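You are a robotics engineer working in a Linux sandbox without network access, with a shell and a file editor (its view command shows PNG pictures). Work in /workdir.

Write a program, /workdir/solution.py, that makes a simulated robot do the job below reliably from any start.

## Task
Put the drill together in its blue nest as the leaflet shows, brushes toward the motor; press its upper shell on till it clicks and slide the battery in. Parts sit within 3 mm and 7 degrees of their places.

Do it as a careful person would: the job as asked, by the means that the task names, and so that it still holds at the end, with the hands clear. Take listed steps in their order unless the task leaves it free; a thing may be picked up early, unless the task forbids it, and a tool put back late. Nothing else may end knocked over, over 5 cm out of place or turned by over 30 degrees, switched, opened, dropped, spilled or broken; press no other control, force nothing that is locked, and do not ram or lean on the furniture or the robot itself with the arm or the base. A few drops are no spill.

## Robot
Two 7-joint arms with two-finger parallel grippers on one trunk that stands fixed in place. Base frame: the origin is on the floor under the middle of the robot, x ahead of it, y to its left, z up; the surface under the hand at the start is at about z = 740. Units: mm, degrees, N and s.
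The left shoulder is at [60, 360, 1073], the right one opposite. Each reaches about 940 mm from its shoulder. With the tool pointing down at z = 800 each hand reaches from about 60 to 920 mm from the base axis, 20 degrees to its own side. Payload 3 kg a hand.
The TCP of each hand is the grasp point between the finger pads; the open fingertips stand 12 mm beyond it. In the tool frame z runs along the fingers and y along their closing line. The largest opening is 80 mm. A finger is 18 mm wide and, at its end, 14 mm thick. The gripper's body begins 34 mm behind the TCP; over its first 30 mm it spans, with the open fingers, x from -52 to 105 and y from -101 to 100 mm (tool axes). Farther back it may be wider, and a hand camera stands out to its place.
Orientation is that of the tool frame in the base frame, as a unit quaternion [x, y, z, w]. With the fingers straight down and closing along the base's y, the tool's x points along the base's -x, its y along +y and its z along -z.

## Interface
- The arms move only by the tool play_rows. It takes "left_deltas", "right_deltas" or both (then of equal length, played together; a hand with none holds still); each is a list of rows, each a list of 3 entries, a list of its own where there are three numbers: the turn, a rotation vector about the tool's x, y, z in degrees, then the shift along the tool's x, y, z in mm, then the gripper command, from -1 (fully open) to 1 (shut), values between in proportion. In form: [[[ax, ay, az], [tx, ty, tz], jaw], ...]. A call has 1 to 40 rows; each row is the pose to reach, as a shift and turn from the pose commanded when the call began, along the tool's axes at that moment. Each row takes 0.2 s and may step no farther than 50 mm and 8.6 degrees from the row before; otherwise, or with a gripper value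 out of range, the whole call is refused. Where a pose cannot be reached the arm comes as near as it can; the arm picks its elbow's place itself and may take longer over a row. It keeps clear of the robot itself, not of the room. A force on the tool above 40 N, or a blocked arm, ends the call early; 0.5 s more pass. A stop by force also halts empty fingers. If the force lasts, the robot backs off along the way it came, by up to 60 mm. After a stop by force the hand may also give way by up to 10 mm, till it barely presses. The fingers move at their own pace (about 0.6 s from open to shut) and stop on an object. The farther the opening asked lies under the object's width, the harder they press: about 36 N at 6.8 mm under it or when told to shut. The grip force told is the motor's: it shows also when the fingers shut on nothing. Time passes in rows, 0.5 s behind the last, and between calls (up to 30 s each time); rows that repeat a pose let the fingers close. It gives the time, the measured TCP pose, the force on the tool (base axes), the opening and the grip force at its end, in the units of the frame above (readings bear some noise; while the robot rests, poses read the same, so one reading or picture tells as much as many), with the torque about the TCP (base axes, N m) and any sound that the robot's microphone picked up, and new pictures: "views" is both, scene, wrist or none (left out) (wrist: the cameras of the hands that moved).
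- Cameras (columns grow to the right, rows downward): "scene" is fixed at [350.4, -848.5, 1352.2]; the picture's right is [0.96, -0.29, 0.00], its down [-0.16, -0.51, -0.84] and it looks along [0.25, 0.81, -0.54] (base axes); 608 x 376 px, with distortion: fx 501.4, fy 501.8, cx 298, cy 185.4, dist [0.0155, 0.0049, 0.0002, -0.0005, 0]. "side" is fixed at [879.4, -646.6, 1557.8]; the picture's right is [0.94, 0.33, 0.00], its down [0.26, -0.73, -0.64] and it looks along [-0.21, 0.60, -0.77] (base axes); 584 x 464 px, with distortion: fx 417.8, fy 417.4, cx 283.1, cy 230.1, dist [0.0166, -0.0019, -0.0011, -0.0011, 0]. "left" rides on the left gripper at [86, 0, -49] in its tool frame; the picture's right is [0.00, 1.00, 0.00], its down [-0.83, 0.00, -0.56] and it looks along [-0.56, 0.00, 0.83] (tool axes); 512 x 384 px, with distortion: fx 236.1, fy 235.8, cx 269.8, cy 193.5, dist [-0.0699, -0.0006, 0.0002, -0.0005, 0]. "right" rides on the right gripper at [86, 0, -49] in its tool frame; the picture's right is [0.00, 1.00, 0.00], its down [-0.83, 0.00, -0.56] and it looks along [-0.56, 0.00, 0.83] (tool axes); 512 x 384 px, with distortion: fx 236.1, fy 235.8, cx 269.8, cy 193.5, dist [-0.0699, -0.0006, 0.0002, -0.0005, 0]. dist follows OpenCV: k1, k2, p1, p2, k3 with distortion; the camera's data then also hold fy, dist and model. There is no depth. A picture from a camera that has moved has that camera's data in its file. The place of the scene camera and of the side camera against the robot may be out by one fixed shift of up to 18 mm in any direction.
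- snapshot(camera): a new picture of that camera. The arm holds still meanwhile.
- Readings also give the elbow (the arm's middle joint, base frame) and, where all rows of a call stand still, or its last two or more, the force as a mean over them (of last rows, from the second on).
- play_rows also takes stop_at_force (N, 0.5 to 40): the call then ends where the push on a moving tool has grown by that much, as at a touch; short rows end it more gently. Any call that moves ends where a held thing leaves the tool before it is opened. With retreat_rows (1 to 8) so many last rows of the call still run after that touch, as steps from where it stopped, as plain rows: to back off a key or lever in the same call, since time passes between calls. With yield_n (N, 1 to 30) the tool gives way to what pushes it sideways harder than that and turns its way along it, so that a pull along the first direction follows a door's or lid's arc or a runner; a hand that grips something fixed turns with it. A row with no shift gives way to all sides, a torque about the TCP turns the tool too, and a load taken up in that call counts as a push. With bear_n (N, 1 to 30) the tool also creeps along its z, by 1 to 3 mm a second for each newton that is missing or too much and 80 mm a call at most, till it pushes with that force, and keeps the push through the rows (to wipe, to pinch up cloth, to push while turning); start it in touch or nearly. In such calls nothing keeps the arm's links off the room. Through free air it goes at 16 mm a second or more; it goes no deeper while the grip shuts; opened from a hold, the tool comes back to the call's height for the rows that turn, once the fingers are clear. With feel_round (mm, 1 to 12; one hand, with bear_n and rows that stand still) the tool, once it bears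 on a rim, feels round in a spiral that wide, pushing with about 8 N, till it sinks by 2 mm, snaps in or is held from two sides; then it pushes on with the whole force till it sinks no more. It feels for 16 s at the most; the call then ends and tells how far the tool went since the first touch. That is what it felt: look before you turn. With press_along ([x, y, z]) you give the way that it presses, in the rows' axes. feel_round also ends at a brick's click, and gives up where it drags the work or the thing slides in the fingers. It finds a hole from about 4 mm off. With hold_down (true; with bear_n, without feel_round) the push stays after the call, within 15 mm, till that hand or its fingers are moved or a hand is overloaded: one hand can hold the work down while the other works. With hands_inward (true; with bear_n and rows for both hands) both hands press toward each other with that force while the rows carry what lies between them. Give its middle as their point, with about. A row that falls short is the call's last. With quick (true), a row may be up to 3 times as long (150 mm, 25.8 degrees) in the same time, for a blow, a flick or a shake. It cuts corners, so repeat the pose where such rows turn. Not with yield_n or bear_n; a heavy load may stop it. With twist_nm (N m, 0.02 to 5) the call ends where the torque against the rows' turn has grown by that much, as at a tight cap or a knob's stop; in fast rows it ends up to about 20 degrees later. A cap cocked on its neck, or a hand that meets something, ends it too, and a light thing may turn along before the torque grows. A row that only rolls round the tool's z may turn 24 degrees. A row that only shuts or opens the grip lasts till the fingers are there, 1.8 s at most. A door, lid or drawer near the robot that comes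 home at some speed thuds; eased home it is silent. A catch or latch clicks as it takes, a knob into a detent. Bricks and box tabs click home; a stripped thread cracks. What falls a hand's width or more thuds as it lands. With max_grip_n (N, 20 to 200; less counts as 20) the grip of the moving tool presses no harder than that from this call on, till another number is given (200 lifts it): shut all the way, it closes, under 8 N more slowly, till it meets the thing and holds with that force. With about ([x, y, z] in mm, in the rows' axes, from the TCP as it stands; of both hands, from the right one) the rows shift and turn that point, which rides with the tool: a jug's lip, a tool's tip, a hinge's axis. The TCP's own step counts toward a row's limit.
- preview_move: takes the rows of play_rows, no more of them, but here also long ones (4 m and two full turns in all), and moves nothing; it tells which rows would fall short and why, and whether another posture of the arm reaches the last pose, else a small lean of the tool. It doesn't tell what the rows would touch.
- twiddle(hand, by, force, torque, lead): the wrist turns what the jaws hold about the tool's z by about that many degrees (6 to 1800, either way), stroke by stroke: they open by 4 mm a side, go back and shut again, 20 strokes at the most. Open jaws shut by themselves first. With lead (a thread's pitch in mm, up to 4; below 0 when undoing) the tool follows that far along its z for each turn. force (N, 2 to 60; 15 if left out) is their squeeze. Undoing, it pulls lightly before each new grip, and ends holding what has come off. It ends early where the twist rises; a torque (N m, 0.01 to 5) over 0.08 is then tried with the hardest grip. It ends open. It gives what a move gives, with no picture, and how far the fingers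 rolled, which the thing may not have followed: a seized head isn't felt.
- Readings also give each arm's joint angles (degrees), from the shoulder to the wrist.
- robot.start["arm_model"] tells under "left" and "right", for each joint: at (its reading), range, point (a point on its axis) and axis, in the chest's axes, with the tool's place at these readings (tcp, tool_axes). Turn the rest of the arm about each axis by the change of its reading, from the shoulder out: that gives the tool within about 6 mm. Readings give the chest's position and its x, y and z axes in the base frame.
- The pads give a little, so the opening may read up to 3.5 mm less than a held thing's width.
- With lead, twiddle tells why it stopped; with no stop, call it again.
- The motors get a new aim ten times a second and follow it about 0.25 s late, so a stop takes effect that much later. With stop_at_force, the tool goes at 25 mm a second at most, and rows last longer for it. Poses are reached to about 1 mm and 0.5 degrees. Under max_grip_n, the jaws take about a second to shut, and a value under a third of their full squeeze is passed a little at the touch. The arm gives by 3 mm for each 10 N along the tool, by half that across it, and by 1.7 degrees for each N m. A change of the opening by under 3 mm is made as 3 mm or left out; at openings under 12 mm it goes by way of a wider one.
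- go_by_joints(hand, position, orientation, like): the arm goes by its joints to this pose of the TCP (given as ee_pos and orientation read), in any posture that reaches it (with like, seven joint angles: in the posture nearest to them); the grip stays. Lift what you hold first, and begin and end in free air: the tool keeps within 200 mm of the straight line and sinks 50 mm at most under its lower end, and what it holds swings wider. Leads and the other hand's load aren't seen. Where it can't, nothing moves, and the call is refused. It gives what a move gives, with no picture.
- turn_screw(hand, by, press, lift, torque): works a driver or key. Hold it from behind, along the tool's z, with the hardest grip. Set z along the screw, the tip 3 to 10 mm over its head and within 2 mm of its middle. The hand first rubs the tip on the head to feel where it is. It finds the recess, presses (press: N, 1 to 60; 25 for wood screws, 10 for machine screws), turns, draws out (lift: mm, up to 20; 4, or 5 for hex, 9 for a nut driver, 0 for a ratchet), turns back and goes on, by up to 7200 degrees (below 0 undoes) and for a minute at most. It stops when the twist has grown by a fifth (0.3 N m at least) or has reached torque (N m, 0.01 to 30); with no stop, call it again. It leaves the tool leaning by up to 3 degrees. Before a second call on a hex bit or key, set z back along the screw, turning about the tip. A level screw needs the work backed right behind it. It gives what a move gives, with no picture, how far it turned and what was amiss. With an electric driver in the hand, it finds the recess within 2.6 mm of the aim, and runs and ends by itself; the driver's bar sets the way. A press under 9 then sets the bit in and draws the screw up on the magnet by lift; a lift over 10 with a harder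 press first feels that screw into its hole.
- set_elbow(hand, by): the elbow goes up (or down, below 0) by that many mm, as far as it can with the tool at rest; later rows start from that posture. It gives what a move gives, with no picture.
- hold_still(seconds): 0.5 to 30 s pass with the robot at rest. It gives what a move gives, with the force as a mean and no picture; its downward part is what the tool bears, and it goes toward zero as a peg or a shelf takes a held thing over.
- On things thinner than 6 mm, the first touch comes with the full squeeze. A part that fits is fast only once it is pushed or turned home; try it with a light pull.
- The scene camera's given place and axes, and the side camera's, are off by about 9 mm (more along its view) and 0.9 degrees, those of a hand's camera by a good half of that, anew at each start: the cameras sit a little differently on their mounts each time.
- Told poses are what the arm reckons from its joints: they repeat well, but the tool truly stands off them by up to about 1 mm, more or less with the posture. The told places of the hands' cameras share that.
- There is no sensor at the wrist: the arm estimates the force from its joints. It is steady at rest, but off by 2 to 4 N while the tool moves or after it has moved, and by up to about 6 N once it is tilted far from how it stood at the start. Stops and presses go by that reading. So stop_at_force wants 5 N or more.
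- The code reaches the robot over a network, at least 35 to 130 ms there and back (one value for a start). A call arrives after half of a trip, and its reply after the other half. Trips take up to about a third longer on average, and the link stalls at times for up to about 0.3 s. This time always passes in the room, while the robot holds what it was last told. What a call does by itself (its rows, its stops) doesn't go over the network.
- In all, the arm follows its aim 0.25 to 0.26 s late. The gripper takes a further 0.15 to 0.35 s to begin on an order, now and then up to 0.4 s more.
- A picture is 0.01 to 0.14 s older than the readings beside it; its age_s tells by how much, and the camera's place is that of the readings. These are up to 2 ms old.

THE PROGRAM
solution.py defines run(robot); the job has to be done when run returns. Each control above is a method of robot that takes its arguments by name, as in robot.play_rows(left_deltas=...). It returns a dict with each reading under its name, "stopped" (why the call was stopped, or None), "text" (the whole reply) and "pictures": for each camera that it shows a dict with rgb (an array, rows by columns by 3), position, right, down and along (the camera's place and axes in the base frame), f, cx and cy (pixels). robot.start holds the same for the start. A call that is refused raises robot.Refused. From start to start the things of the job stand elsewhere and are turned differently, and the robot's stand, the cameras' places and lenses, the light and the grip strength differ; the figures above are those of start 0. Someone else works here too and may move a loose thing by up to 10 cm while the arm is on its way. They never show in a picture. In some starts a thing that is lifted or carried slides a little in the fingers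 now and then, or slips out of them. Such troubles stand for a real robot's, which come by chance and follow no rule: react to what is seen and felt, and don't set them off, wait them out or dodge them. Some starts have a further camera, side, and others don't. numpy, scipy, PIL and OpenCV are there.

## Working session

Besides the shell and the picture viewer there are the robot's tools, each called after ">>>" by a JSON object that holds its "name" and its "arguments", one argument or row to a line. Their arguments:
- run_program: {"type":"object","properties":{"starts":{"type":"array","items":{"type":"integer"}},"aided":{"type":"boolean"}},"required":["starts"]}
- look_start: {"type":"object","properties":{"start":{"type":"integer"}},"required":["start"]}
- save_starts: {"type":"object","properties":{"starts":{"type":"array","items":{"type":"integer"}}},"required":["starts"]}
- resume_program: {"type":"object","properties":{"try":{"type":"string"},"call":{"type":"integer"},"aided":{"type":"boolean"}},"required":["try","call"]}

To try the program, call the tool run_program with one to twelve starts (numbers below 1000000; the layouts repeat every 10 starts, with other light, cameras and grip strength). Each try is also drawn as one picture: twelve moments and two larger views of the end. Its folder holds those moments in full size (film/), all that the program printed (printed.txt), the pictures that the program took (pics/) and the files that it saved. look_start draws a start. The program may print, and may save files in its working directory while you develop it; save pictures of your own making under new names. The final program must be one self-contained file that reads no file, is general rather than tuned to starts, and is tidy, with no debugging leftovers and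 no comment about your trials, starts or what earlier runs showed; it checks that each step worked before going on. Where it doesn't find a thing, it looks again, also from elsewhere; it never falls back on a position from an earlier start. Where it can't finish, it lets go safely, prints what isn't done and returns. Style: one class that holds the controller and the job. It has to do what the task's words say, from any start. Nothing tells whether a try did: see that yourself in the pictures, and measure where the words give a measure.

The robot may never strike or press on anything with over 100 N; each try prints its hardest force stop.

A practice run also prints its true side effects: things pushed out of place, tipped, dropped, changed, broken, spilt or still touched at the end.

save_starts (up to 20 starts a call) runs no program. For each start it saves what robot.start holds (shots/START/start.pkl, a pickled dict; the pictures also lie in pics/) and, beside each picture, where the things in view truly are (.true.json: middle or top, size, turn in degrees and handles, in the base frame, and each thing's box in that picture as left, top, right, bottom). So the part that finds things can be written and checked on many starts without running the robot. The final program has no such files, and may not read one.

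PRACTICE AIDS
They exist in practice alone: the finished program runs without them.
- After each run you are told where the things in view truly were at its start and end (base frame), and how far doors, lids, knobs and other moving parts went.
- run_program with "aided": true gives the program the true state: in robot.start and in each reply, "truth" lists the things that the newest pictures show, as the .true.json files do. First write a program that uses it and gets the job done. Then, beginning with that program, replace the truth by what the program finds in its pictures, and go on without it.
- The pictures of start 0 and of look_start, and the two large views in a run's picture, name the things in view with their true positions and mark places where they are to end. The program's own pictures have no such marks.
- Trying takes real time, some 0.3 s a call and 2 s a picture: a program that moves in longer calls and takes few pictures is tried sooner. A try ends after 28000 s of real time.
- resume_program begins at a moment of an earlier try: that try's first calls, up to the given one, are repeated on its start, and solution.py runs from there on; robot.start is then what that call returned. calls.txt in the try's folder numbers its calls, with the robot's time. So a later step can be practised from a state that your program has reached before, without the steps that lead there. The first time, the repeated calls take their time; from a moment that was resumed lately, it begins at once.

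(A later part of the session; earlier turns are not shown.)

View /workdir/pics/m.png

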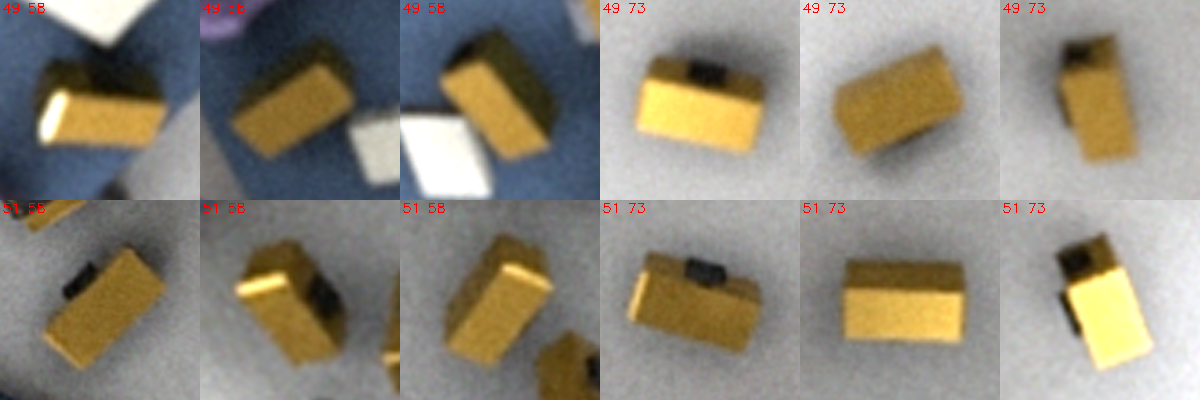

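```bash
cd /workdir; ls; ls dev src; wc -l src/*.py; cat dev/build.py
```

```text
dev
pics
runs
shots
solution.py
src
start0
dev:
X.pkl
ba.py
base.py
base2.py
build.py
cal8.pkl
cam.py
cases.py
collect8.py
crop.py
d_search_v4.txt
dims.pkl
e_job_v2.txt
e_job_v3.txt
e_job_v4.txt
edge.py
exp_slip.py
fitparts.py
jr.sh
lay.py
leaf.py
lib.py
log.py
lower.pkl
models0.py
replay.py
rv.py
sc.py
sheet.py
shellcams.pkl
slips.py
stats.py
t1.py
t10.py
t11.py
t12.py
t13.py
t14.py
t15.py
t16.py
t17.py
t18.py
t19.py
t2.py
t20.py
t21.py
t22.py
t23.py
t24.py
t25.py
t26.py
t3.py
t30.py
t31.py
t32.py
t4.py
t5.py
t6.py
t7.py
t8.py
t9.py
tiles.py
tr.sh
wrap.py

src:
a_geom.py
b_models.py
c_vision.py
d_search.py
e_job.py
  242 src/a_geom.py
  214 src/b_models.py
  178 src/c_vision.py
  284 src/d_search.py
  883 src/e_job.py
 1801 total
import sys,glob,re
src='\n'.join(open(f).read() for f in sorted(glob.glob('/workdir/src/[a-e]_*.py')))
if len(sys.argv)>1 and sys.argv[1]=='final':
    src=''.join(l for l in src.splitlines(True) if not l.rstrip().endswith('# dev'))
else:
    src+=open('/workdir/dev/wrap.py').read()+'RESUME = %r\n'%(sys.argv[1] if len(sys.argv)>1 and sys.argv[1]!='-' else None)
if len(sys.argv)>2: src+=open(sys.argv[2]).read()
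open('/workdir/solution.py','w').write(src); compile(src,'solution.py','exec'); print(len(src.splitlines()),'lines')
```

```bash
cd /workdir; cat src/d_search.py
```

```text
# ---------------------------------------------------------------- searching

EDGE, RING = -1, -2


def tints(colours):
    """Red and blue against green, and brightness, all as logarithms."""
    logs = np.log(colours + 0.08)
    return np.stack([logs[..., 0] - logs[..., 1], logs[..., 2] - logs[..., 1], logs.mean(-1)], -1)


def likeness(features, material):
    """How usual tints are for a material: its hue is steady, its depth and brightness less so."""
    usual = tints(COLOURS[material, :3] * (1 - COLOURS[material, 3] / 2))
    depth, hue = length(usual[:2]), np.arctan2(usual[1], usual[0])
    spread = np.array([0.035 + 0.28 * depth, 0.03 + 0.03 * depth, 0.38 if material else 0.2])
    scaled = (features - usual.astype(np.float32)) @ (pose(yaw=np.degrees(hue))[:3, :3] / spread).astype(np.float32)
    return np.exp(-0.5 * dot(scaled, scaled)) / spread.prod()


def grown(mask, size=5):
    return cv2.dilate(mask.astype(np.uint8), np.ones((size, size), np.uint8)) > 0


def silhouettes(view, items):
    """The material and the outline in pixels of each solid of the things."""
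    return [(material, cv2.convexHull(np.clip(project(view, apply(item.pose, points)), -5000, 5000).astype(np.int32)))
            for item in items for points, material in zip(item.shape.solids, item.shape.material)]


def painted(view, outlines, filled=True):
    mask = np.zeros(view.valid.shape, np.uint8)
    for _, corners in outlines:
        cv2.drawContours(mask, [corners], 0, 1, cv2.FILLED if filled else 1)
    return grown(mask)


def cover(view, items):
    """The pixels that the things hide."""
    return painted(view, silhouettes(view, items))


def evidence(view, known=(), hidden=()):
    """Maps of a picture for searching. Known things are background; what hidden ones cover is left out.

    An edge is a complex number whose angle is twice that of its normal.
    """
    smooth, outlines = cv2.GaussianBlur(view.image, None, 0.6), silhouettes(view, known)
    features = tints(smooth)
    level = cv2.medianBlur(np.clip(features[::4, ::4, 2] * 100 + 150, 100, 180).astype(np.uint8), 15)
    features[..., 2] -= cv2.resize((level.astype(np.float32) - 150) / 100, view.valid.shape[::-1])
    usual = likeness(features, MATERIAL["table"]) * grown(~painted(view, outlines), 9)
    for material in {material for material, _ in outlines}:
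        mask = painted(view, [solid for solid in outlines if solid[0] == material])
        usual[mask] = np.maximum(usual[mask], likeness(features[mask], material))
    dx, dy = (cv2.Sobel(np.log(smooth + 0.25), cv2.CV_32F, a, 1 - a, scale=1 / 8) for a in (1, 0))
    doubled = ((dx + 1j * dy) ** 2).sum(2)
    size = np.sqrt(abs(doubled))
    strength = np.clip((size - 0.012) / (1.4 * cv2.blur(size, (7, 7)) + 0.015), 0, 1)
    fresh = strength * (~painted(view, outlines, filled=False) | grown(usual < 1))
    return Record(view=view, features=features, usual=usual, odds={}, blurred={},
                  ground=0.85 * usual + 0.05 * likeness(features, MATERIAL["plate"]) + 0.2,
                  edges=doubled / (size ** 2 + 1e-9) * (0.7 * fresh + 0.3 * strength),
                  busy=cv2.blur(np.maximum(fresh, usual < 1), (9, 9)),
                  free=view.valid & ~cover(view, [*hidden, *view.near]))


def odds(maps, material):
    """For each pixel, the log odds of a material against the background."""
    if material not in maps.odds:
        chance = 0.9 * likeness(maps.features, material) + 0.03 * maps.usual + 0.2
        maps.odds[material] = (np.log(chance / maps.ground) / 5).astype(np.float16).ravel()
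    return maps.odds[material]


def blurred(maps, blur):
    if blur not in maps.blurred:
        edges = maps.edges * maps.free
        real, imaginary = (cv2.GaussianBlur(part.copy(), None, blur) for part in (edges.real, edges.imag))
        maps.blurred[blur] = ((real + 1j * imaginary) * np.hypot(1, blur)).astype(np.complex64).ravel()
    return maps.blurred[blur]


def spaced(rows, count, weight):
    """So many of the rows, spread by their weights (column 6), which then sum to weight."""
    chosen = rows[np.searchsorted(np.cumsum(rows[:, 6]), (np.arange(count) + 0.5) / count * rows[:, 6].sum())]
    chosen[:, 6] = weight / count
    return chosen


def template(body, towards):
    """Samples of a shape seen from a direction in its frame: edges, faces and a ring about it.

    Rows hold point, edge direction, weight and material (or EDGE or RING).
    """
    key = tuple(np.round(5 * unit(towards)))
    if key not in body.templates:
        way = unit(np.array(key))
        item, eye = thing(body, np.eye(4)), body.middle + way * (150 + 2 * body.radius)
        edge = outline(item, eye, [item], 0.8)
        lines = np.c_[edge.points, np.cross(edge.across, way), edge.size, np.full(len(edge.size), EDGE)]
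        faces = body.faces[body.faces[:, 3:6] @ way > 0.1]
        faces = faces[::1 + len(faces) // 300]
        faces = faces[cast([item], eye, faces[:, :3])[0] > 0.9999]
        faces[:, 6] *= faces[:, 3:6] @ way
        side = unit(np.cross(way, [0.3, 0.2, 0.1]))
        outward = np.array([side * np.cos(a) + np.cross(way, side) * np.sin(a) for a in np.arange(16) * np.pi / 8])
        ring = body.corners[(outward @ body.corners.T).argmax(1)] + 9 * outward
        body.templates[key] = np.concatenate([spaced(lines, 80, 0.7), spaced(faces, 48, 0.3),
                                              np.c_[ring, outward, np.full((16, 2), [0.5 / 16, RING])]])
    return body.templates[key]


def scores(maps, body, centres, turns, blur=0.5):
    """How well a shape fits a picture, for each place of its middle and each turn."""
    view = maps.view
    eye, axes = view.pose[:3, 3], view.pose[:3, :3]
    stride = 2 if blur > 1 else 1
    rows = np.array([template(body, (eye - centres.mean(0)) @ turn)[::stride] for turn in turns])
    to_camera = turns.transpose(0, 2, 1) @ axes
    local = (((centres - eye) @ axes).astype(np.float32)[:, None, None]
             + ((rows[..., :3] - body.middle) @ to_camera).astype(np.float32))
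    index = flat_index(view, local[..., :2] / np.maximum(local[..., 2:], 1) * view.focal + view.centre)
    mean, along = local.mean(0), rows[..., 3:6] @ to_camera
    tangent = unit(along[..., :2] * mean[..., 2:] - mean[..., :2] * along[..., 2:])
    values = np.empty(index.shape, np.float32)
    for material in np.unique(rows[..., 7]).astype(int):
        mine = rows[..., 7] == material
        if material == EDGE:
            values[:, mine] = -(blurred(maps, blur)[index[:, mine]] * (tangent[mine] @ [1, -1j]) ** 2).real
        elif material == RING:
            values[:, mine] = -maps.busy.ravel()[index[:, mine]]
        else:
            values[:, mine] = odds(maps, material)[index[:, mine]]
    return stride * dot(values * maps.free.ravel()[index], rows[..., 6])


def best_maps(atlas, point, count=3):
    """The pictures that show a point best."""
    around = point + 10 * np.r_[np.eye(3), -np.eye(3), np.zeros((3, 3))]
    shown = [maps.free.ravel()[flat_index(maps.view, project(maps.view, around))].mean() for maps in atlas]
    order = np.argsort([length(maps.view.pose[:3, 3] - point) + 300 * (1 - share) for maps, share in zip(atlas, shown)])
    return [atlas[i] for i in order if shown[i] > 0.4][:count]


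def grid(centre, reach, pitch):
    """Points on a level grid about a centre."""
    x, y = (np.arange(-(r // pitch), r // pitch + 1) * pitch for r in np.broadcast_to(reach, 2))
    return centre + np.stack(np.broadcast_arrays(x[:, None], y, 0.0), -1).reshape(-1, 3)


def yawed(turn, angles):
    return np.array([pose(yaw=angle)[:3, :3] @ turn for angle in angles])


def matches(body, atlas, centres, turns, pitch):
    """The fair matches of a coarse search, as (score, place, turn)."""
    seen = busy = 0
    for maps in atlas:
        index = flat_index(maps.view, project(maps.view, centres))
        seen = seen + maps.free.ravel()[index]
        busy = busy + maps.free.ravel()[index] * (maps.busy.ravel()[index] > 0.1)
    centres = centres[(seen > 0) & (busy >= 0.6 * seen * (body.radius < 35))]
    tiles = np.unique(centres[:, :2] // (10 * pitch), axis=0, return_inverse=True)[1].ravel()
    for tile in set(tiles):
        places = centres[tiles == tile]
        chosen = best_maps(atlas, places.mean(0))
        total = sum(scores(maps, body, places, turns,
                           1.5 if length(places[0] - maps.view.pose[:3, 3]) > 45 * pitch else 3) for maps in chosen)
        if chosen:
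            total /= max(len(chosen), min(len(atlas), 2))
            yield from ((total[i, j], places[i], turns[j]) for i, j in zip(*np.nonzero(total > 0.7 * total.max())))


def polish(body, atlas, place, turn, scene, pitch=4.0, sweep=15.0, loose=False):
    """Search finely near a guess and fit the edges; the thing with its score, or None.

    It keeps its height and lean unless it is loose.
    """
    chosen, steps = best_maps(atlas, place), np.linspace(-1, 1, 7)
    if not chosen:
        return None
    shifts = np.array(list(product(steps, steps, steps[::2] if loose else [0])))
    spins = np.array(list(product(steps[::3], repeat=3) if loose else product([0], [0], steps)))
    for share, blur in ((0.8, 1.5), (0.5, 1.0), (0.3, 0.5)) if loose else ((1, 1.0), (1 / 3, 0.5)):
        places = place + 1.5 * pitch * share * shifts
        turns = Rotation.from_rotvec(sweep * share * spins, degrees=True).as_matrix() @ turn
        total = sum(scores(maps, body, places, turns, blur) for maps in chosen)
        i, j = np.unravel_index(total.argmax(), total.shape)
        place, turn = places[i], turns[j]
    item, up = thing(body, centred(body, place, turn)), abs(turn[2])
    freedom = (2, 2, 2, 6, 6, 6) if loose else np.r_[2 - 1.7 * up, 5 * up]
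    item.support, _ = refine(item, [maps.view for maps in chosen], scene, freedom, (2.5, 1.5))
    item.score = sum(scores(maps, body, middle(item)[None], item.pose[None, :3, :3]).item()
                     for maps in chosen) / max(len(chosen), min(len(atlas), 2))
    return item


def identify(body, atlas, trials, scene, pitch, count=8, alike=3, loose=False):
    """The best match of a shape, or None; a trial is an array of places for its middle with one of turns.

    So many guesses are polished, no more than alike of them at one place.
    """
    found, guesses = [match for trial in trials for match in matches(body, atlas, *trial, pitch)], []
    for _, place, turn in sorted(found, key=lambda match: -match[0]):
        rivals = [other for spot, other in guesses if length(place - spot) < max(3 * pitch, body.radius)]
        if len(rivals) < alike and all(np.trace(turn.T @ other) < 2.4 for other in rivals):
            guesses.append((place, turn))
        if len(guesses) == count:
            break
    items = [polish(body, atlas, place, turn, scene, pitch, loose=loose) for place, turn in guesses]
    return max(filter(None, items), key=lambda item: item.score, default=None)


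def merit(item):
    """How far colours and outline both bear a match out."""
    return np.sqrt(max(item.score, 0) * item.support)


def head_down(item, views, scene, limit):
    """Whether a thing's top, whose saturation is under the limit, shows where its foot was thought to be."""
    total = 0.0
    for view, side in product(views, SIDES):
        points = apply(item.pose, grid(np.array([0, 0, (1 + side) * item.shape.middle[2]]), 2.5, 1.25))
        eye, pixels = view.pose[:3, 3], project(view, points)
        facing = side * item.pose[:3, 2] @ unit(eye - points[0])
        if facing > 0.25 and in_frame(view, pixels).all() and cast(scene + view.near, eye, points)[0].min() > 0.99:
            colours = sample(view.image, pixels[None])[0] + 0.01
            total += side * facing * (np.percentile(1 - colours.min(1) / colours.max(1), 25) - limit)
    return total > 0


def unrolled(item, axis):
    """The pose of a round thing, turned about its axis till its y is level."""
    turns = item.pose[:3, :3] @ Rotation.from_rotvec(np.outer(range(360), axis), degrees=True).as_matrix()
    return centred(item.shape, middle(item), turns[(turns[:, 2] @ (1, 0, 1)).argmax()])


def sphere(count):
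    """Directions strewn evenly all round."""
    z, around = np.linspace(-1, 1, count), 2.39996 * np.arange(count)
    return np.c_[np.sqrt(1 - z ** 2) * np.cos(around), np.sqrt(1 - z ** 2) * np.sin(around), z]


def rough_shift(views, body, frame):
    """How far a camera is off its told place, from views of a shape on the table with the tool down and turned.

    Returns the shift in the tool's frame, and the shape's pose.
    """
    level = TABLE + body.middle[2]
    places = np.concatenate([grid(np.r_[apply(frame, body.middle)[:2], level + z], 42, 3) for z in range(-21, 22, 3)])
    yaws = heading(frame) + np.arange(-3, 4, 1.5)
    total = np.array([scores(evidence(view), body, places, yawed(np.eye(3), yaws), 3) for view in views])
    total = total.reshape(len(views), 15, -1, len(yaws))
    z, yaw = np.unravel_index(total.max(2).sum(0).argmax(), (15, len(yaws)))
    seen = places.reshape(15, -1, 3)[z, total[:, z, :, yaw].argmax(1)]
    (place, shift), *_ = np.linalg.lstsq([[1, -view.tool[:2, 0] @ [1, 1j]] for view in views],
                                         seen[:, :2] @ [1, 1j], rcond=None)
    return ((shift.real, -shift.imag, seen[0, 2] - level),
            centred(body, np.array([place.real, place.imag, level]), pose(yaw=yaws[yaw])[:3, :3]))


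def card_scores(atlas, feet, yaw):
    """How well a card's white margin stands out against what lies beyond, for places of its foot."""
    pairs = [[(2.5, y, 0), (-4, y, 0)] for y in range(-200, 201, 20)]
    pairs += [[(x, 207 * s, 0), (x, 214 * s, 0)] for x in range(5, 80, 8) for s in SIDES]
    points, total = feet[:, None, None] + apply(pose(yaw=yaw) @ CARD_FACE, pairs), 0
    for maps in atlas:
        index = flat_index(maps.view, project(maps.view, points))
        margin, beyond = np.moveaxis(maps.features[..., 2].ravel()[index], 2, 0)
        total += (np.clip(5 * (margin - beyond), -1, 1) * (margin > -0.15) * maps.free.ravel()[index].all(2)).mean(1)
    return total


def find_card(atlas, foot, reach):
    """The pose of a tent card with the middle of its foot within reach of a guess, or None."""
    yaw = 0
    for area, sweep in (((100, 0), 12), ((6, reach), 0), ((6, 6), 3)):
        feet, yaws = grid(foot, area, 2), yaw + np.arange(-sweep, sweep + 1)
        total = np.array([card_scores(atlas, feet, angle) for angle in yaws])
        i, j = np.unravel_index(total.argmax(), total.shape)
        yaw, foot = yaws[i], feet[j]
    return pose(foot, yaw) if total.max() > 0.5 else None
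```

```bash
cd /workdir; sed -n 1,450p src/e_job.py
```

```text
# ---------------------------------------------------------------- the job

DOWN = np.diag([-1.0, 1.0, -1.0, 1.0])
UP = np.array([0, 0, 1.0])
TIP = 11.5
FIELD = (305, 372)
SIDESTEPS = [(0, 0), (0, 0), (1, 0), (-1, 0), (0, 1), (0, -1), (1, 1), (-1, -1), (1, -1), (-1, 1)]


def tool_pose(stance):
    """The tool's pose from its position and the yaw, tilt and roll away from straight down."""
    return pose(stance[:3], *stance[3:]) @ DOWN


def between_fingers(body, tool):
    """The limits, along the closing line, of what lies between the fingers; the tool is in the shape's frame."""
    x, y, z = apply(inverse(tool), body.points).T
    y = np.r_[0, y[(abs(x) < 9.5) & (z < TIP)]]
    return y.min(), y.max()


def tip_depth(tilt):
    """How far the fingertips of a tilted tool reach below its TCP."""
    return TIP * np.cos(np.radians(tilt)) + 9 * abs(np.sin(np.radians(tilt)))


def is_upright(frame):
    return frame[2, 2] > np.cos(np.radians(4))


def pitch_for(part):
    """The spacing of places in a search for a part."""
    return max(4, part.shape.radius / 9)


def attitudes(part, down):
    """The turns to try in a search for a part that has a direction down."""
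    whole = part.kind.symmetry if down[2] == -1 else 360
    return yawed(levelling(down), np.arange(0, whole, 15 if part.shape.radius > 40 else 22.5))


class DrillJob:
    """Drives both arms and builds the drill. A step that goes wrong raises RuntimeError."""

    def __init__(self, robot):
        self.robot, self.reading = robot, robot.start
        self.palm, self.finger = hand_parts()
        self.table = thing(shape([block("table", (0, 1400), 1200, (-40, 0))], 400), pose((0, 0, TABLE)))
        self.sketch, self.shell, self.plate = (thing(body(), None) for body in (nest_sketch, lower_shell, nest_plate))
        self.parts = [Record(kind=sort, shape=sort.shape, seat=seat, pose=None, home=False, lost=True, tries=0,
                             failed=[])
                      for sort in kinds() for seat in sort.seats]
        self.lid, self.battery = self.parts[-2:]
        self.cards, self.latched = [], False
        self.hands = [Record(name="right", side=-1), Record(name="left", side=1)]
        for hand in self.hands:
            hand.shoulder = np.add(self.reading["chest position"], (60, 360 * hand.side, 0))
            hand.aim, hand.gap, hand.load, hand.white = self.tool(hand), 80.0, None, np.array([155.0, 150, 136])
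            hand.camera = hand.mount = inverse(hand.aim) @ camera_pose(self.reading["pictures"][hand.name])
            hand.posture, hand.first_view = self.read(hand, "joint angles"), self.view(hand)

    # ------------------------------------------------------------ sensing

    def read(self, hand, name):
        return np.array(self.reading[f"{hand.name}_{name}"], float)

    def tool(self, hand):
        turn = Rotation.from_quat(self.read(hand, "orientation")).as_rotvec(degrees=True)
        return nudge(np.r_[self.read(hand, "ee_pos"), turn])

    def fingers(self, tool, gap):
        return [thing(self.finger, tool @ pose((0, s * gap / 2, 0), 90 - 90 * s)) for s in SIDES]

    def view(self, hand):
        """The hand's picture of the last reply."""
        picture = self.reading["pictures"][hand.name]
        hand.white = table_colour(picture["rgb"], hand.white)
        view = straighten(picture, hand.white)
        view.tool = camera_pose(picture) @ inverse(hand.mount)
        view.tool[:3, 3] = self.read(hand, "ee_pos")
        view.pose = view.tool @ hand.camera
        view.near = self.fingers(view.tool, self.read(hand, "finger_gap"))
        return view

    def is_held(self, item):
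        return item is self.hands[0].load or item is self.hands[1].load

    def things(self, but=None):
        """Everything that is known to stand on the table."""
        return [item for item in [self.shell, self.plate] + self.cards + self.parts
                if item.pose is not None and item is not but and not self.is_held(item)]

    def backdrop(self, part):
        """The things, other than a part, whose poses are sure."""
        return [item for item in self.things(part) if not item.lost]

    def around(self, item):
        """What may hide a thing or lie behind it."""
        return [self.table] + [other for other in self.backdrop(item)
                               if length(middle(other) - middle(item)) < other.shape.radius + item.shape.radius + 60]

    def take_note(self, hand):
        """Follow what the last reply tells of the shell's catch and of the hand's load."""
        heard = str(self.reading.get("heard"))
        snap, pop = max(heard.rfind("snap"), heard.rfind("click")), heard.rfind("pop")
        if snap != pop:
            self.latched = snap > pop
        part, gap = hand.load, self.read(hand, "finger_gap")
        if part and (gap < 3 or (gap < part.width - 3 and self.read(hand, "grasp_force") < 8)):
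            hand.load, hand.aim = None, self.tool(hand)
            part.pose, part.lost = hand.aim @ part.hold, True
            part.pose[2, 3] = TABLE
            raise RuntimeError(f"the {part.kind.name} slipped out of the fingers")

    # ------------------------------------------------------------ moving

    def stance(self, hand, tool):
        """Position, yaw, tilt and roll of a tool pose, with the yaw nearest the middle of the wrist's range."""
        yaw, tilt, roll = Rotation.from_matrix((tool @ DOWN)[:3, :3]).as_euler("ZYX", degrees=True)
        easy = self.easy_yaw(hand, tool[:3, 3])
        return np.r_[tool[:3, 3], easy + wrap(yaw - easy), tilt, roll]

    def easy_yaw(self, hand, place):
        x, y, _ = place - hand.shoulder
        return np.degrees(np.arctan2(y, x)) - 45 * hand.side

    def slack(self, hand, tool):
        """How far a pose lies within the arm's reach and the wrist's turn."""
        x, y, z = apply(inverse(tool), hand.shoulder)
        stretch = np.hypot(np.hypot(x, y) - 88, z + 207)
        turn = abs(self.stance(hand, tool)[3] - self.easy_yaw(hand, tool[:3, 3]))
        return min(716 - stretch, stretch - 300, 152 - turn)

    def room(self, tool, gap, part=None, most=8.0, load=None):
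        """How far a hand and its load stay from everything but the part that it handles."""
        others = self.things(part)
        movers = [thing(self.palm, tool)] + self.fingers(tool, gap)
        movers += [thing(load.shape, tool @ load.hold)] if load else []
        for item, margin in zip(movers, (3, 0, 0, 0)):
            floor = apply(item.pose, item.shape.corners)[:, 2].min() - TABLE
            most = distance(item, others, min(floor, most + margin)) - margin
        return most

    def at_cruise(self, tool):
        """A tool pose, raised if need be till the hand and a load would pass over the work."""
        top = max([TABLE + 48] + [summit(part) for part in self.parts if not part.lost and not self.is_held(part)])
        lowest = min(tool[2, 3] - TIP, apply(tool, self.palm.corners)[:, 2].min() + 12)
        return raised(tool, max(0, top + 32.5 - lowest))

    def path(self, hand, tools, step, turn=7.5):
        """Poses along straight lines from each tool pose to the next."""
        stances, poses = [self.stance(hand, tool) for tool in tools], []
        for first, last in zip(stances, stances[1:]):
            count = int(max(length(last[:3] - first[:3]) / step, length(last[3:] - first[3:]) / turn)) + 1
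            poses += [tool_pose(stance) for stance in np.linspace(first, last, count + 1)[1:]]
        return poses

    def rows(self, hand, tools):
        rows, before = [], np.zeros(3)
        for tool in tools:
            shift, turn = np.split(six(inverse(hand.aim) @ tool), 2)
            before = min(turn, turn - 360 * unit(turn), key=lambda way: length(way - before))
            rows.append([before.tolist(), shift.tolist(), 1 - hand.gap / 40])
        return {hand.name + "_deltas": rows}

    def play(self, hand, tools, look=False, **options):
        """Play tool poses as rows; tells whether they ran to their end."""
        tools = tools + tools[-1:] * look
        for first in range(0, len(tools), 40):
            batch, views = tools[first:first + 40], "wrist" if look and first + 40 >= len(tools) else "none"
            self.reading = self.robot.play_rows(views=views, **self.rows(hand, batch), **options)
            hand.aim, miss = batch[-1], six(inverse(batch[-1]) @ self.tool(hand))
            trace("play", hand, options, miss, self.reading)  # dev
            self.take_note(hand)
            if self.reading["stopped"] or (not options and length(miss[:3]) > 12):
                hand.aim = self.tool(hand)
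                return False
        return True

    def move(self, hand, *tools, step=None, look=False):
        """Go through free air along straight lines; with look, returns the view from the end."""
        step = step or (20 if hand.load else 35)
        if not self.play(hand, self.path(hand, (hand.aim,) + tools, step), look):
            raise RuntimeError(f"the {hand.name} arm stopped short: {self.reading['stopped']}")
        return self.view(hand) if look else None

    def feel(self, hand, tool, step, force=7, look=False):
        """Go to a pose, stopping at a touch; tells whether it got there."""
        return self.play(hand, self.path(hand, (hand.aim, tool), step), look, stop_at_force=force)

    def settle(self, hand, point, goal, tolerance, way=(0, 0, 0)):
        """Correct what the joints' friction leaves, till a point that rides on the tool is at its goal.

        With a way, the tool creeps along it, and only the miss across it counts.
        """
        for _ in range(6):
            miss = goal - apply(self.tool(hand), point)
            miss -= np.multiply(way, miss @ way)
            if length(miss) < tolerance:
                return
            self.play(hand, [pose(0.7 * miss + np.multiply(way, 0.4)) @ hand.aim])

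    def set_gap(self, hand, gap, look=False):
        hand.gap = float(np.clip(gap, 0, 80))
        self.play(hand, [hand.aim] * 4, look)

    def prepare(self, hand):
        """Get the other arm out of the way, and this one out of a posture that has wound itself up."""
        self.park(self.hands[hand is self.hands[0]])
        if not hand.load and abs(self.read(hand, "joint angles")[2]) > 45:
            self.park(hand)

    def travel(self, hand, goal, look=False):
        self.prepare(hand)
        return self.cross(hand, goal, look)

    def bypasses(self, hand, start, end):
        """Short ways by one corner that keep a load from over the open shell, the best first."""
        first, last = self.stance(hand, start), self.stance(hand, end)
        corners = np.r_[first[None, :2], grid(self.shell.pose[:3, 3] - (60, 0, 0), 200, 40)[:, :2]]
        legs = np.array([np.linspace(stance[:2], corners, 16) for stance in (first, last)])
        spots = np.insert(legs, 2, TABLE + 10, axis=-1).reshape(-1, 3)
        over = clearance(self.lid.shape, apply(inverse(self.shell.pose), spots)).reshape(legs.shape[:3]) < 25
        lengths = length(legs[:, -1] - legs[:, 0])
        for i in np.argsort((lengths * (1 + 4 * over.mean(1))).sum(0))[:25]:
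            between = first + (last - first) * lengths[0, i] / (lengths[:, i].sum() + 1e-9)
            yield [start, tool_pose([*corners[i], *between[2:]]), end]

    def cross(self, hand, goal, look=False):
        """Rise, cross over by a free way and come down on the goal."""
        start, end = self.at_cruise(hand.aim), self.at_cruise(goal)
        ways = list(self.bypasses(hand, start, end) if hand.load else []) + [[start, end]]
        for shift in [pose((0, 0, 30))] + [pose((-back, 0, back / 2)) for back in (60, 130, 200)]:
            ways += [[start, shift @ start, end], [start, shift @ end, end], [start, shift @ start, shift @ end, end]]
        hub = np.array([540, 100 * hand.side, max(start[2, 3], end[2, 3]) + 70])
        ways.append([start] + [pose(hub - tool[:3, 3]) @ tool for tool in (start, end)] + [end])
        least = min(4, *(self.room(tool, hand.gap, load=hand.load) - 1 for tool in (start, end)))
        reach = min(0, self.slack(hand, start)) - 4
        for way in ways:
            if all(self.slack(hand, tool) > reach and self.room(tool, hand.gap, load=hand.load) > least
                   for tool in self.path(hand, way, 20)[:-1]):
                return self.move(hand, *way, goal, look=look)
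        raise RuntimeError(f"no free way for the {hand.name} hand")

    def park(self, hand):
        """Lift a hand high over the other arm's way, in the arm's first posture."""
        spot = [660, 330 * hand.side, TABLE + 540]
        if length(hand.aim[:3, 3] - spot) < 20:
            return
        if hand.aim[2, 3] < TABLE + 270:
            self.cross(hand, tool_pose([560, 200 * hand.side, TABLE + 280, 0, 0, 0]))
        self.reading = self.robot.go_by_joints(hand=hand.name, position=spot, orientation=[0, 1, 0, 0],
                                               like=hand.posture.tolist())
        trace("note", "parked", hand.name, self.read(hand, "joint angles"), self.reading["stopped"])  # dev
        hand.aim = self.tool(hand)

    def peer(self, hand, place, yaw=0):
        """The view from over a place, shifted as far as reach and room demand."""
        for back in sorted(range(-150, 400, 15), key=abs):
            tool = tool_pose([*(place + back * unit(hand.shoulder - place) * (1, 1, 0)), yaw, 0, 0])
            if self.slack(hand, tool) > 5 and self.room(tool, 80, most=20) > 15:
                self.move(hand, self.at_cruise(hand.aim))
                hand.gap = 80.0
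                return self.travel(hand, tool, look=True)
        raise RuntimeError("no place to look from")

    def look_round(self, hand, point, height=95, count=3):
        """Views that show a point from unlike sides, from as near as reach and room allow."""
        stances = np.array([[*spot, self.easy_yaw(hand, spot) + turn, 0, 0] for turn in range(-135, 136, 27)
                            for spot in grid(np.r_[point[:2], TABLE + height], 210, 30)])
        cameras = np.array([tool_pose(stance) @ hand.camera for stance in stances])
        ways = unit(point - cameras[:, :3, 3])
        _, down, depth = np.einsum("nij,ni->jn", cameras[:, :3, :3], ways)
        costs = (length(point - cameras[:, :3, 3]) + 400 * (1 - depth) + 2000 * np.maximum(0, down - 0.2)
                 + 100 * (cast(self.things(), point + (0, 0, 5), cameras[:, :3, 3])[0] < 1))
        chosen = []
        for _ in range(count):
            free = (i for i in np.argsort(costs) if self.slack(hand, tool_pose(stances[i])) > 5
                    and self.room(tool_pose(stances[i]), 80, most=20) > 15)
            for i in islice(free, 1):
                chosen.append(i)
                costs += 600 * np.maximum(0, ways @ ways[i] - 0.65)
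        self.move(hand, self.at_cruise(hand.aim))
        hand.gap = 80.0
        return [self.travel(hand, tool_pose(stances[i]), look=True) for i in sorted(chosen)]

    def overlook(self, hand, tool, point):
        """The view of a point from as steeply above as may be, with the hand turned as for the tool pose."""
        for shift in (60, 40, 20, 0, -20):
            spot = self.at_cruise(pose(-shift * unit(tool[:3, 0] * (1, 1, 0))) @ tool)
            _, down, depth = apply(inverse(spot @ hand.camera), point)
            if down > -0.55 * depth and self.slack(hand, spot) > 0 and self.room(spot, hand.gap, load=hand.load) > 4:
                return self.travel(hand, spot, look=True)
        return self.travel(hand, self.at_cruise(tool), look=True)

    # ------------------------------------------------------------ finding things

    def find_nest(self):
        body, views = self.sketch.shape, [hand.first_view for hand in self.hands]
        for hand in [None] + self.hands:
            if hand:
                views.append(self.peer(hand, np.array([480, 200 * hand.side, TABLE + 330])))
            places = grid(np.array([620, 0, TABLE + body.middle[2]]), (220, 360), 15)
            found = identify(body, [evidence(view) for view in views], [(places, yawed(np.eye(3), range(0, 360, 10)))],
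                             [self.table], 15, 4)
            if found and found.score > 0.2:
                self.sketch.pose = self.shell.pose = self.plate.pose = found.pose
                return
        raise RuntimeError("the nest is not in sight")

    def overview(self, hand):
        """Views of the hand's side of the table."""
        return [self.peer(hand, self.shell.pose[:3, 3] + (x, y * hand.side, 150))
                for x, y in ((-88, 90), (87, 90), (87, 300), (-88, 300), (-263, 300), (-263, 90))]

    def calibrate_hand(self, hand):
        """Find where the camera truly sits, from turned views of the nest; returns the overview it took."""
        centre, body, hand.camera = middle(self.sketch), self.sketch.shape, hand.mount
        turned = [self.peer(hand, np.r_[centre[:2], TABLE + 115], self.easy_yaw(hand, centre) - hand.side * turn)
                  for turn in (120, 40, -40, -120)]
        overview = self.overview(hand)
        shift, self.shell.pose = rough_shift(turned, body, self.sketch.pose)
        self.plate.pose = self.shell.pose
        hand.camera = calibrate(turned + overview, pose(shift) @ hand.mount, [self.shell, self.plate], [self.table])
        support, _ = refine(self.shell, turned, [self.table, self.plate], np.zeros(6), (1.5,))
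        trace("calib", hand, self, support, shift)  # dev
        if support < 0.3:
            raise RuntimeError(f"the {hand.name} camera's pictures do not fit the nest")
        self.sketch.pose = self.shell.pose
        return overview

    def survey(self):
        """Find the nest, the leaflets beside it and the parts."""
        self.find_nest()
        views = [view for hand in self.hands for view in self.calibrate_hand(hand)]
        atlas, foot = [evidence(view, hidden=[self.shell]) for view in views], self.shell.pose[:3, 3] + (150, 0, 0)
        for _ in range(2):
            shown = [maps for side in SIDES for maps in best_maps(atlas, foot + (0, 160 * side, 0), 2)]
            frame = find_card(shown, foot, 130) if shown else None
            if frame is not None:
                self.cards.append(thing(leaflet(), frame))
                foot = frame[:3, 3] - (0, 560, 0)
        for maps in atlas:
            maps.free &= ~cover(maps.view, self.cards)
        self.find_parts(atlas)

    def find_parts(self, atlas):
        """Give each part its place, the surest first, so that none takes the place of one that is like it."""
        claims = [Record(part=part, score=1, pose=None) for part in self.parts]
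        while claims:
            claims.sort(key=lambda claim: claim.score)
            claim, part = claims[-1], claims[-1].part
            if claim.score < 0.1:
                return
            if claim.pose is None:
                spots = grid(self.shell.pose[:3, 3] - (45, 0, 0), FIELD, pitch_for(part))
                found = self.search(part, atlas, spots[self.elbow_room(spots, part, 3) >= 3], part.kind.downs[:1])
                claim.score, claim.pose = (found.score, found.pose) if found else (0, None)
                continue
            part.pose, part.lost = claims.pop().pose, False
            for maps in atlas:
                maps.free &= ~cover(maps.view, [part])
            for other in claims:
                if other.pose is not None and (other.score < 0.4
                                               or distance(thing(other.part.shape, other.pose), [part], 5) < 5):
                    other.pose = None

    def elbow_room(self, spots, part, most):
        """How far spots on the table lie from everything but a part; no more than most is told."""
        room = np.full(len(spots), float(most))
        for item in self.things(part):
            near = np.flatnonzero(length(spots - middle(item)) < item.shape.radius + most + 10)
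            room[near] = np.minimum(room[near],
                                    clearance(item.shape, apply(inverse(item.pose), spots[near] + (0, 0, 5))))
        return room

    def search(self, part, atlas, spots, downs, alike=3):
        """The best match of a part that rests over one of the spots with one of the directions down, or None."""
        body = part.shape
        trials = [(spots + (0, 0, ((body.corners - body.middle) @ down).max()), attitudes(part, down)) for down in downs]
        found = identify(body, atlas, trials, [self.table, self.shell, self.plate], pitch_for(part),
                         7 + len(downs), alike)
        trace("found", part, found)  # dev
        return found

    def footings(self, part, centre, reach):
        """Spots on the table, or on what stands on it, about a centre and within the work place."""
        spots, eye = grid(np.r_[centre[:2], TABLE], reach, pitch_for(part)), np.r_[centre[:2], TABLE + 1e4]
        spots[:, 2] += 1e4 * (1 - np.minimum(cast(self.backdrop(part), eye, spots)[0], 1))
        return spots[(abs(spots - self.shell.pose[:3, 3] + (45, 0, 0))[:, :2] < np.add(FIELD, 70)).all(1)]

    def nearer_hand(self, point):
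        return min(self.hands, key=lambda hand: length(hand.shoulder - point) - 80 * (hand.aim[2, 3] < TABLE + 400))

    def atlas_for(self, part, views):
        """Maps for a search after one part, in which its twin and the printed ones are left out."""
        known = self.backdrop(part)
        return [evidence(view, known, self.cards + [item for item in known if item.shape is part.shape])
                for view in views]

    def guesses(self, part):
        """Where a part may be: where it was last seen, then round about, then anywhere on the table."""
        def sightings(views, centre, reach):
            atlas = self.atlas_for(part, views)
            spots = self.footings(part, centre, reach)
            for _ in range(2):
                found = self.search(part, atlas, spots, part.kind.downs)
                if not found or found.score < 0.08:
                    return
                yield middle(found)
                spots = spots[length((spots - middle(found))[:, :2]) > part.shape.radius]

        if part.pose is not None:
            last = middle(part)
            yield last
            yield from sightings([self.peer(self.nearer_hand(last), np.r_[last[:2] + offset, TABLE + 160])
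                                  for offset in ((-60, -70), (-60, 70), (70, 70), (70, -70))], last, 160)
        yield from sightings([view for hand in self.hands for view in self.overview(hand)], self.shell.pose[:3, 3], 480)

    def examine(self, part, point):
        """The best match of a part, in any attitude, from close views of a point; or None."""
        body, pitch, scene = part.shape, pitch_for(part), self.backdrop(part)
        top = (0, 0, 1) if part.pose is None else part.pose[:3, 2] + (0, 0, 0.2)
        views = self.look_round(self.nearer_hand(point), point, 80 + 0.6 * max(body.radius, 25))
        atlas = self.atlas_for(part, views)
        resting = self.search(part, atlas, self.footings(part, point, 7 * pitch), part.kind.downs, 12)
        if resting and resting.score > 0.25:
            point = middle(resting)
        places = np.concatenate([grid(point + (0, 0, level * pitch), 2.1 * pitch, pitch) for level in range(-3, 4)])
        places = places[places[:, 2] > TABLE]
        found = identify(body, atlas, [(places, attitudes(part, down)) for down in sphere(60)], [self.table] + scene,
                         pitch, 10, 10, loose=True)
        trace("found", part, found)  # dev
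        if resting and (not found or resting.score > found.score - 0.04):
            found = resting
        if found and part.kind.flip and (head_down(found, views, scene, part.kind.grey_top) if part.kind.grey_top
                                         else found.pose[:3, 2] @ top < -0.1):
            found.pose = centred(body, middle(found), found.pose[:3, :3] * (2 * np.array(part.kind.flip) - 1))
        if found and part.kind.axis:
            found.pose = unrolled(found, part.kind.axis)
        trace("examined", part, found, views, self)  # dev
        return found

    def relocate(self, part):
        """Find a part anew, looking on till a match is beyond doubt."""
        best = Record(score=0.22, support=0.22, pose=None)
        for point in self.guesses(part):
            best = max(best, self.examine(part, point) or best, key=merit)
            if merit(best) > 0.38:
```

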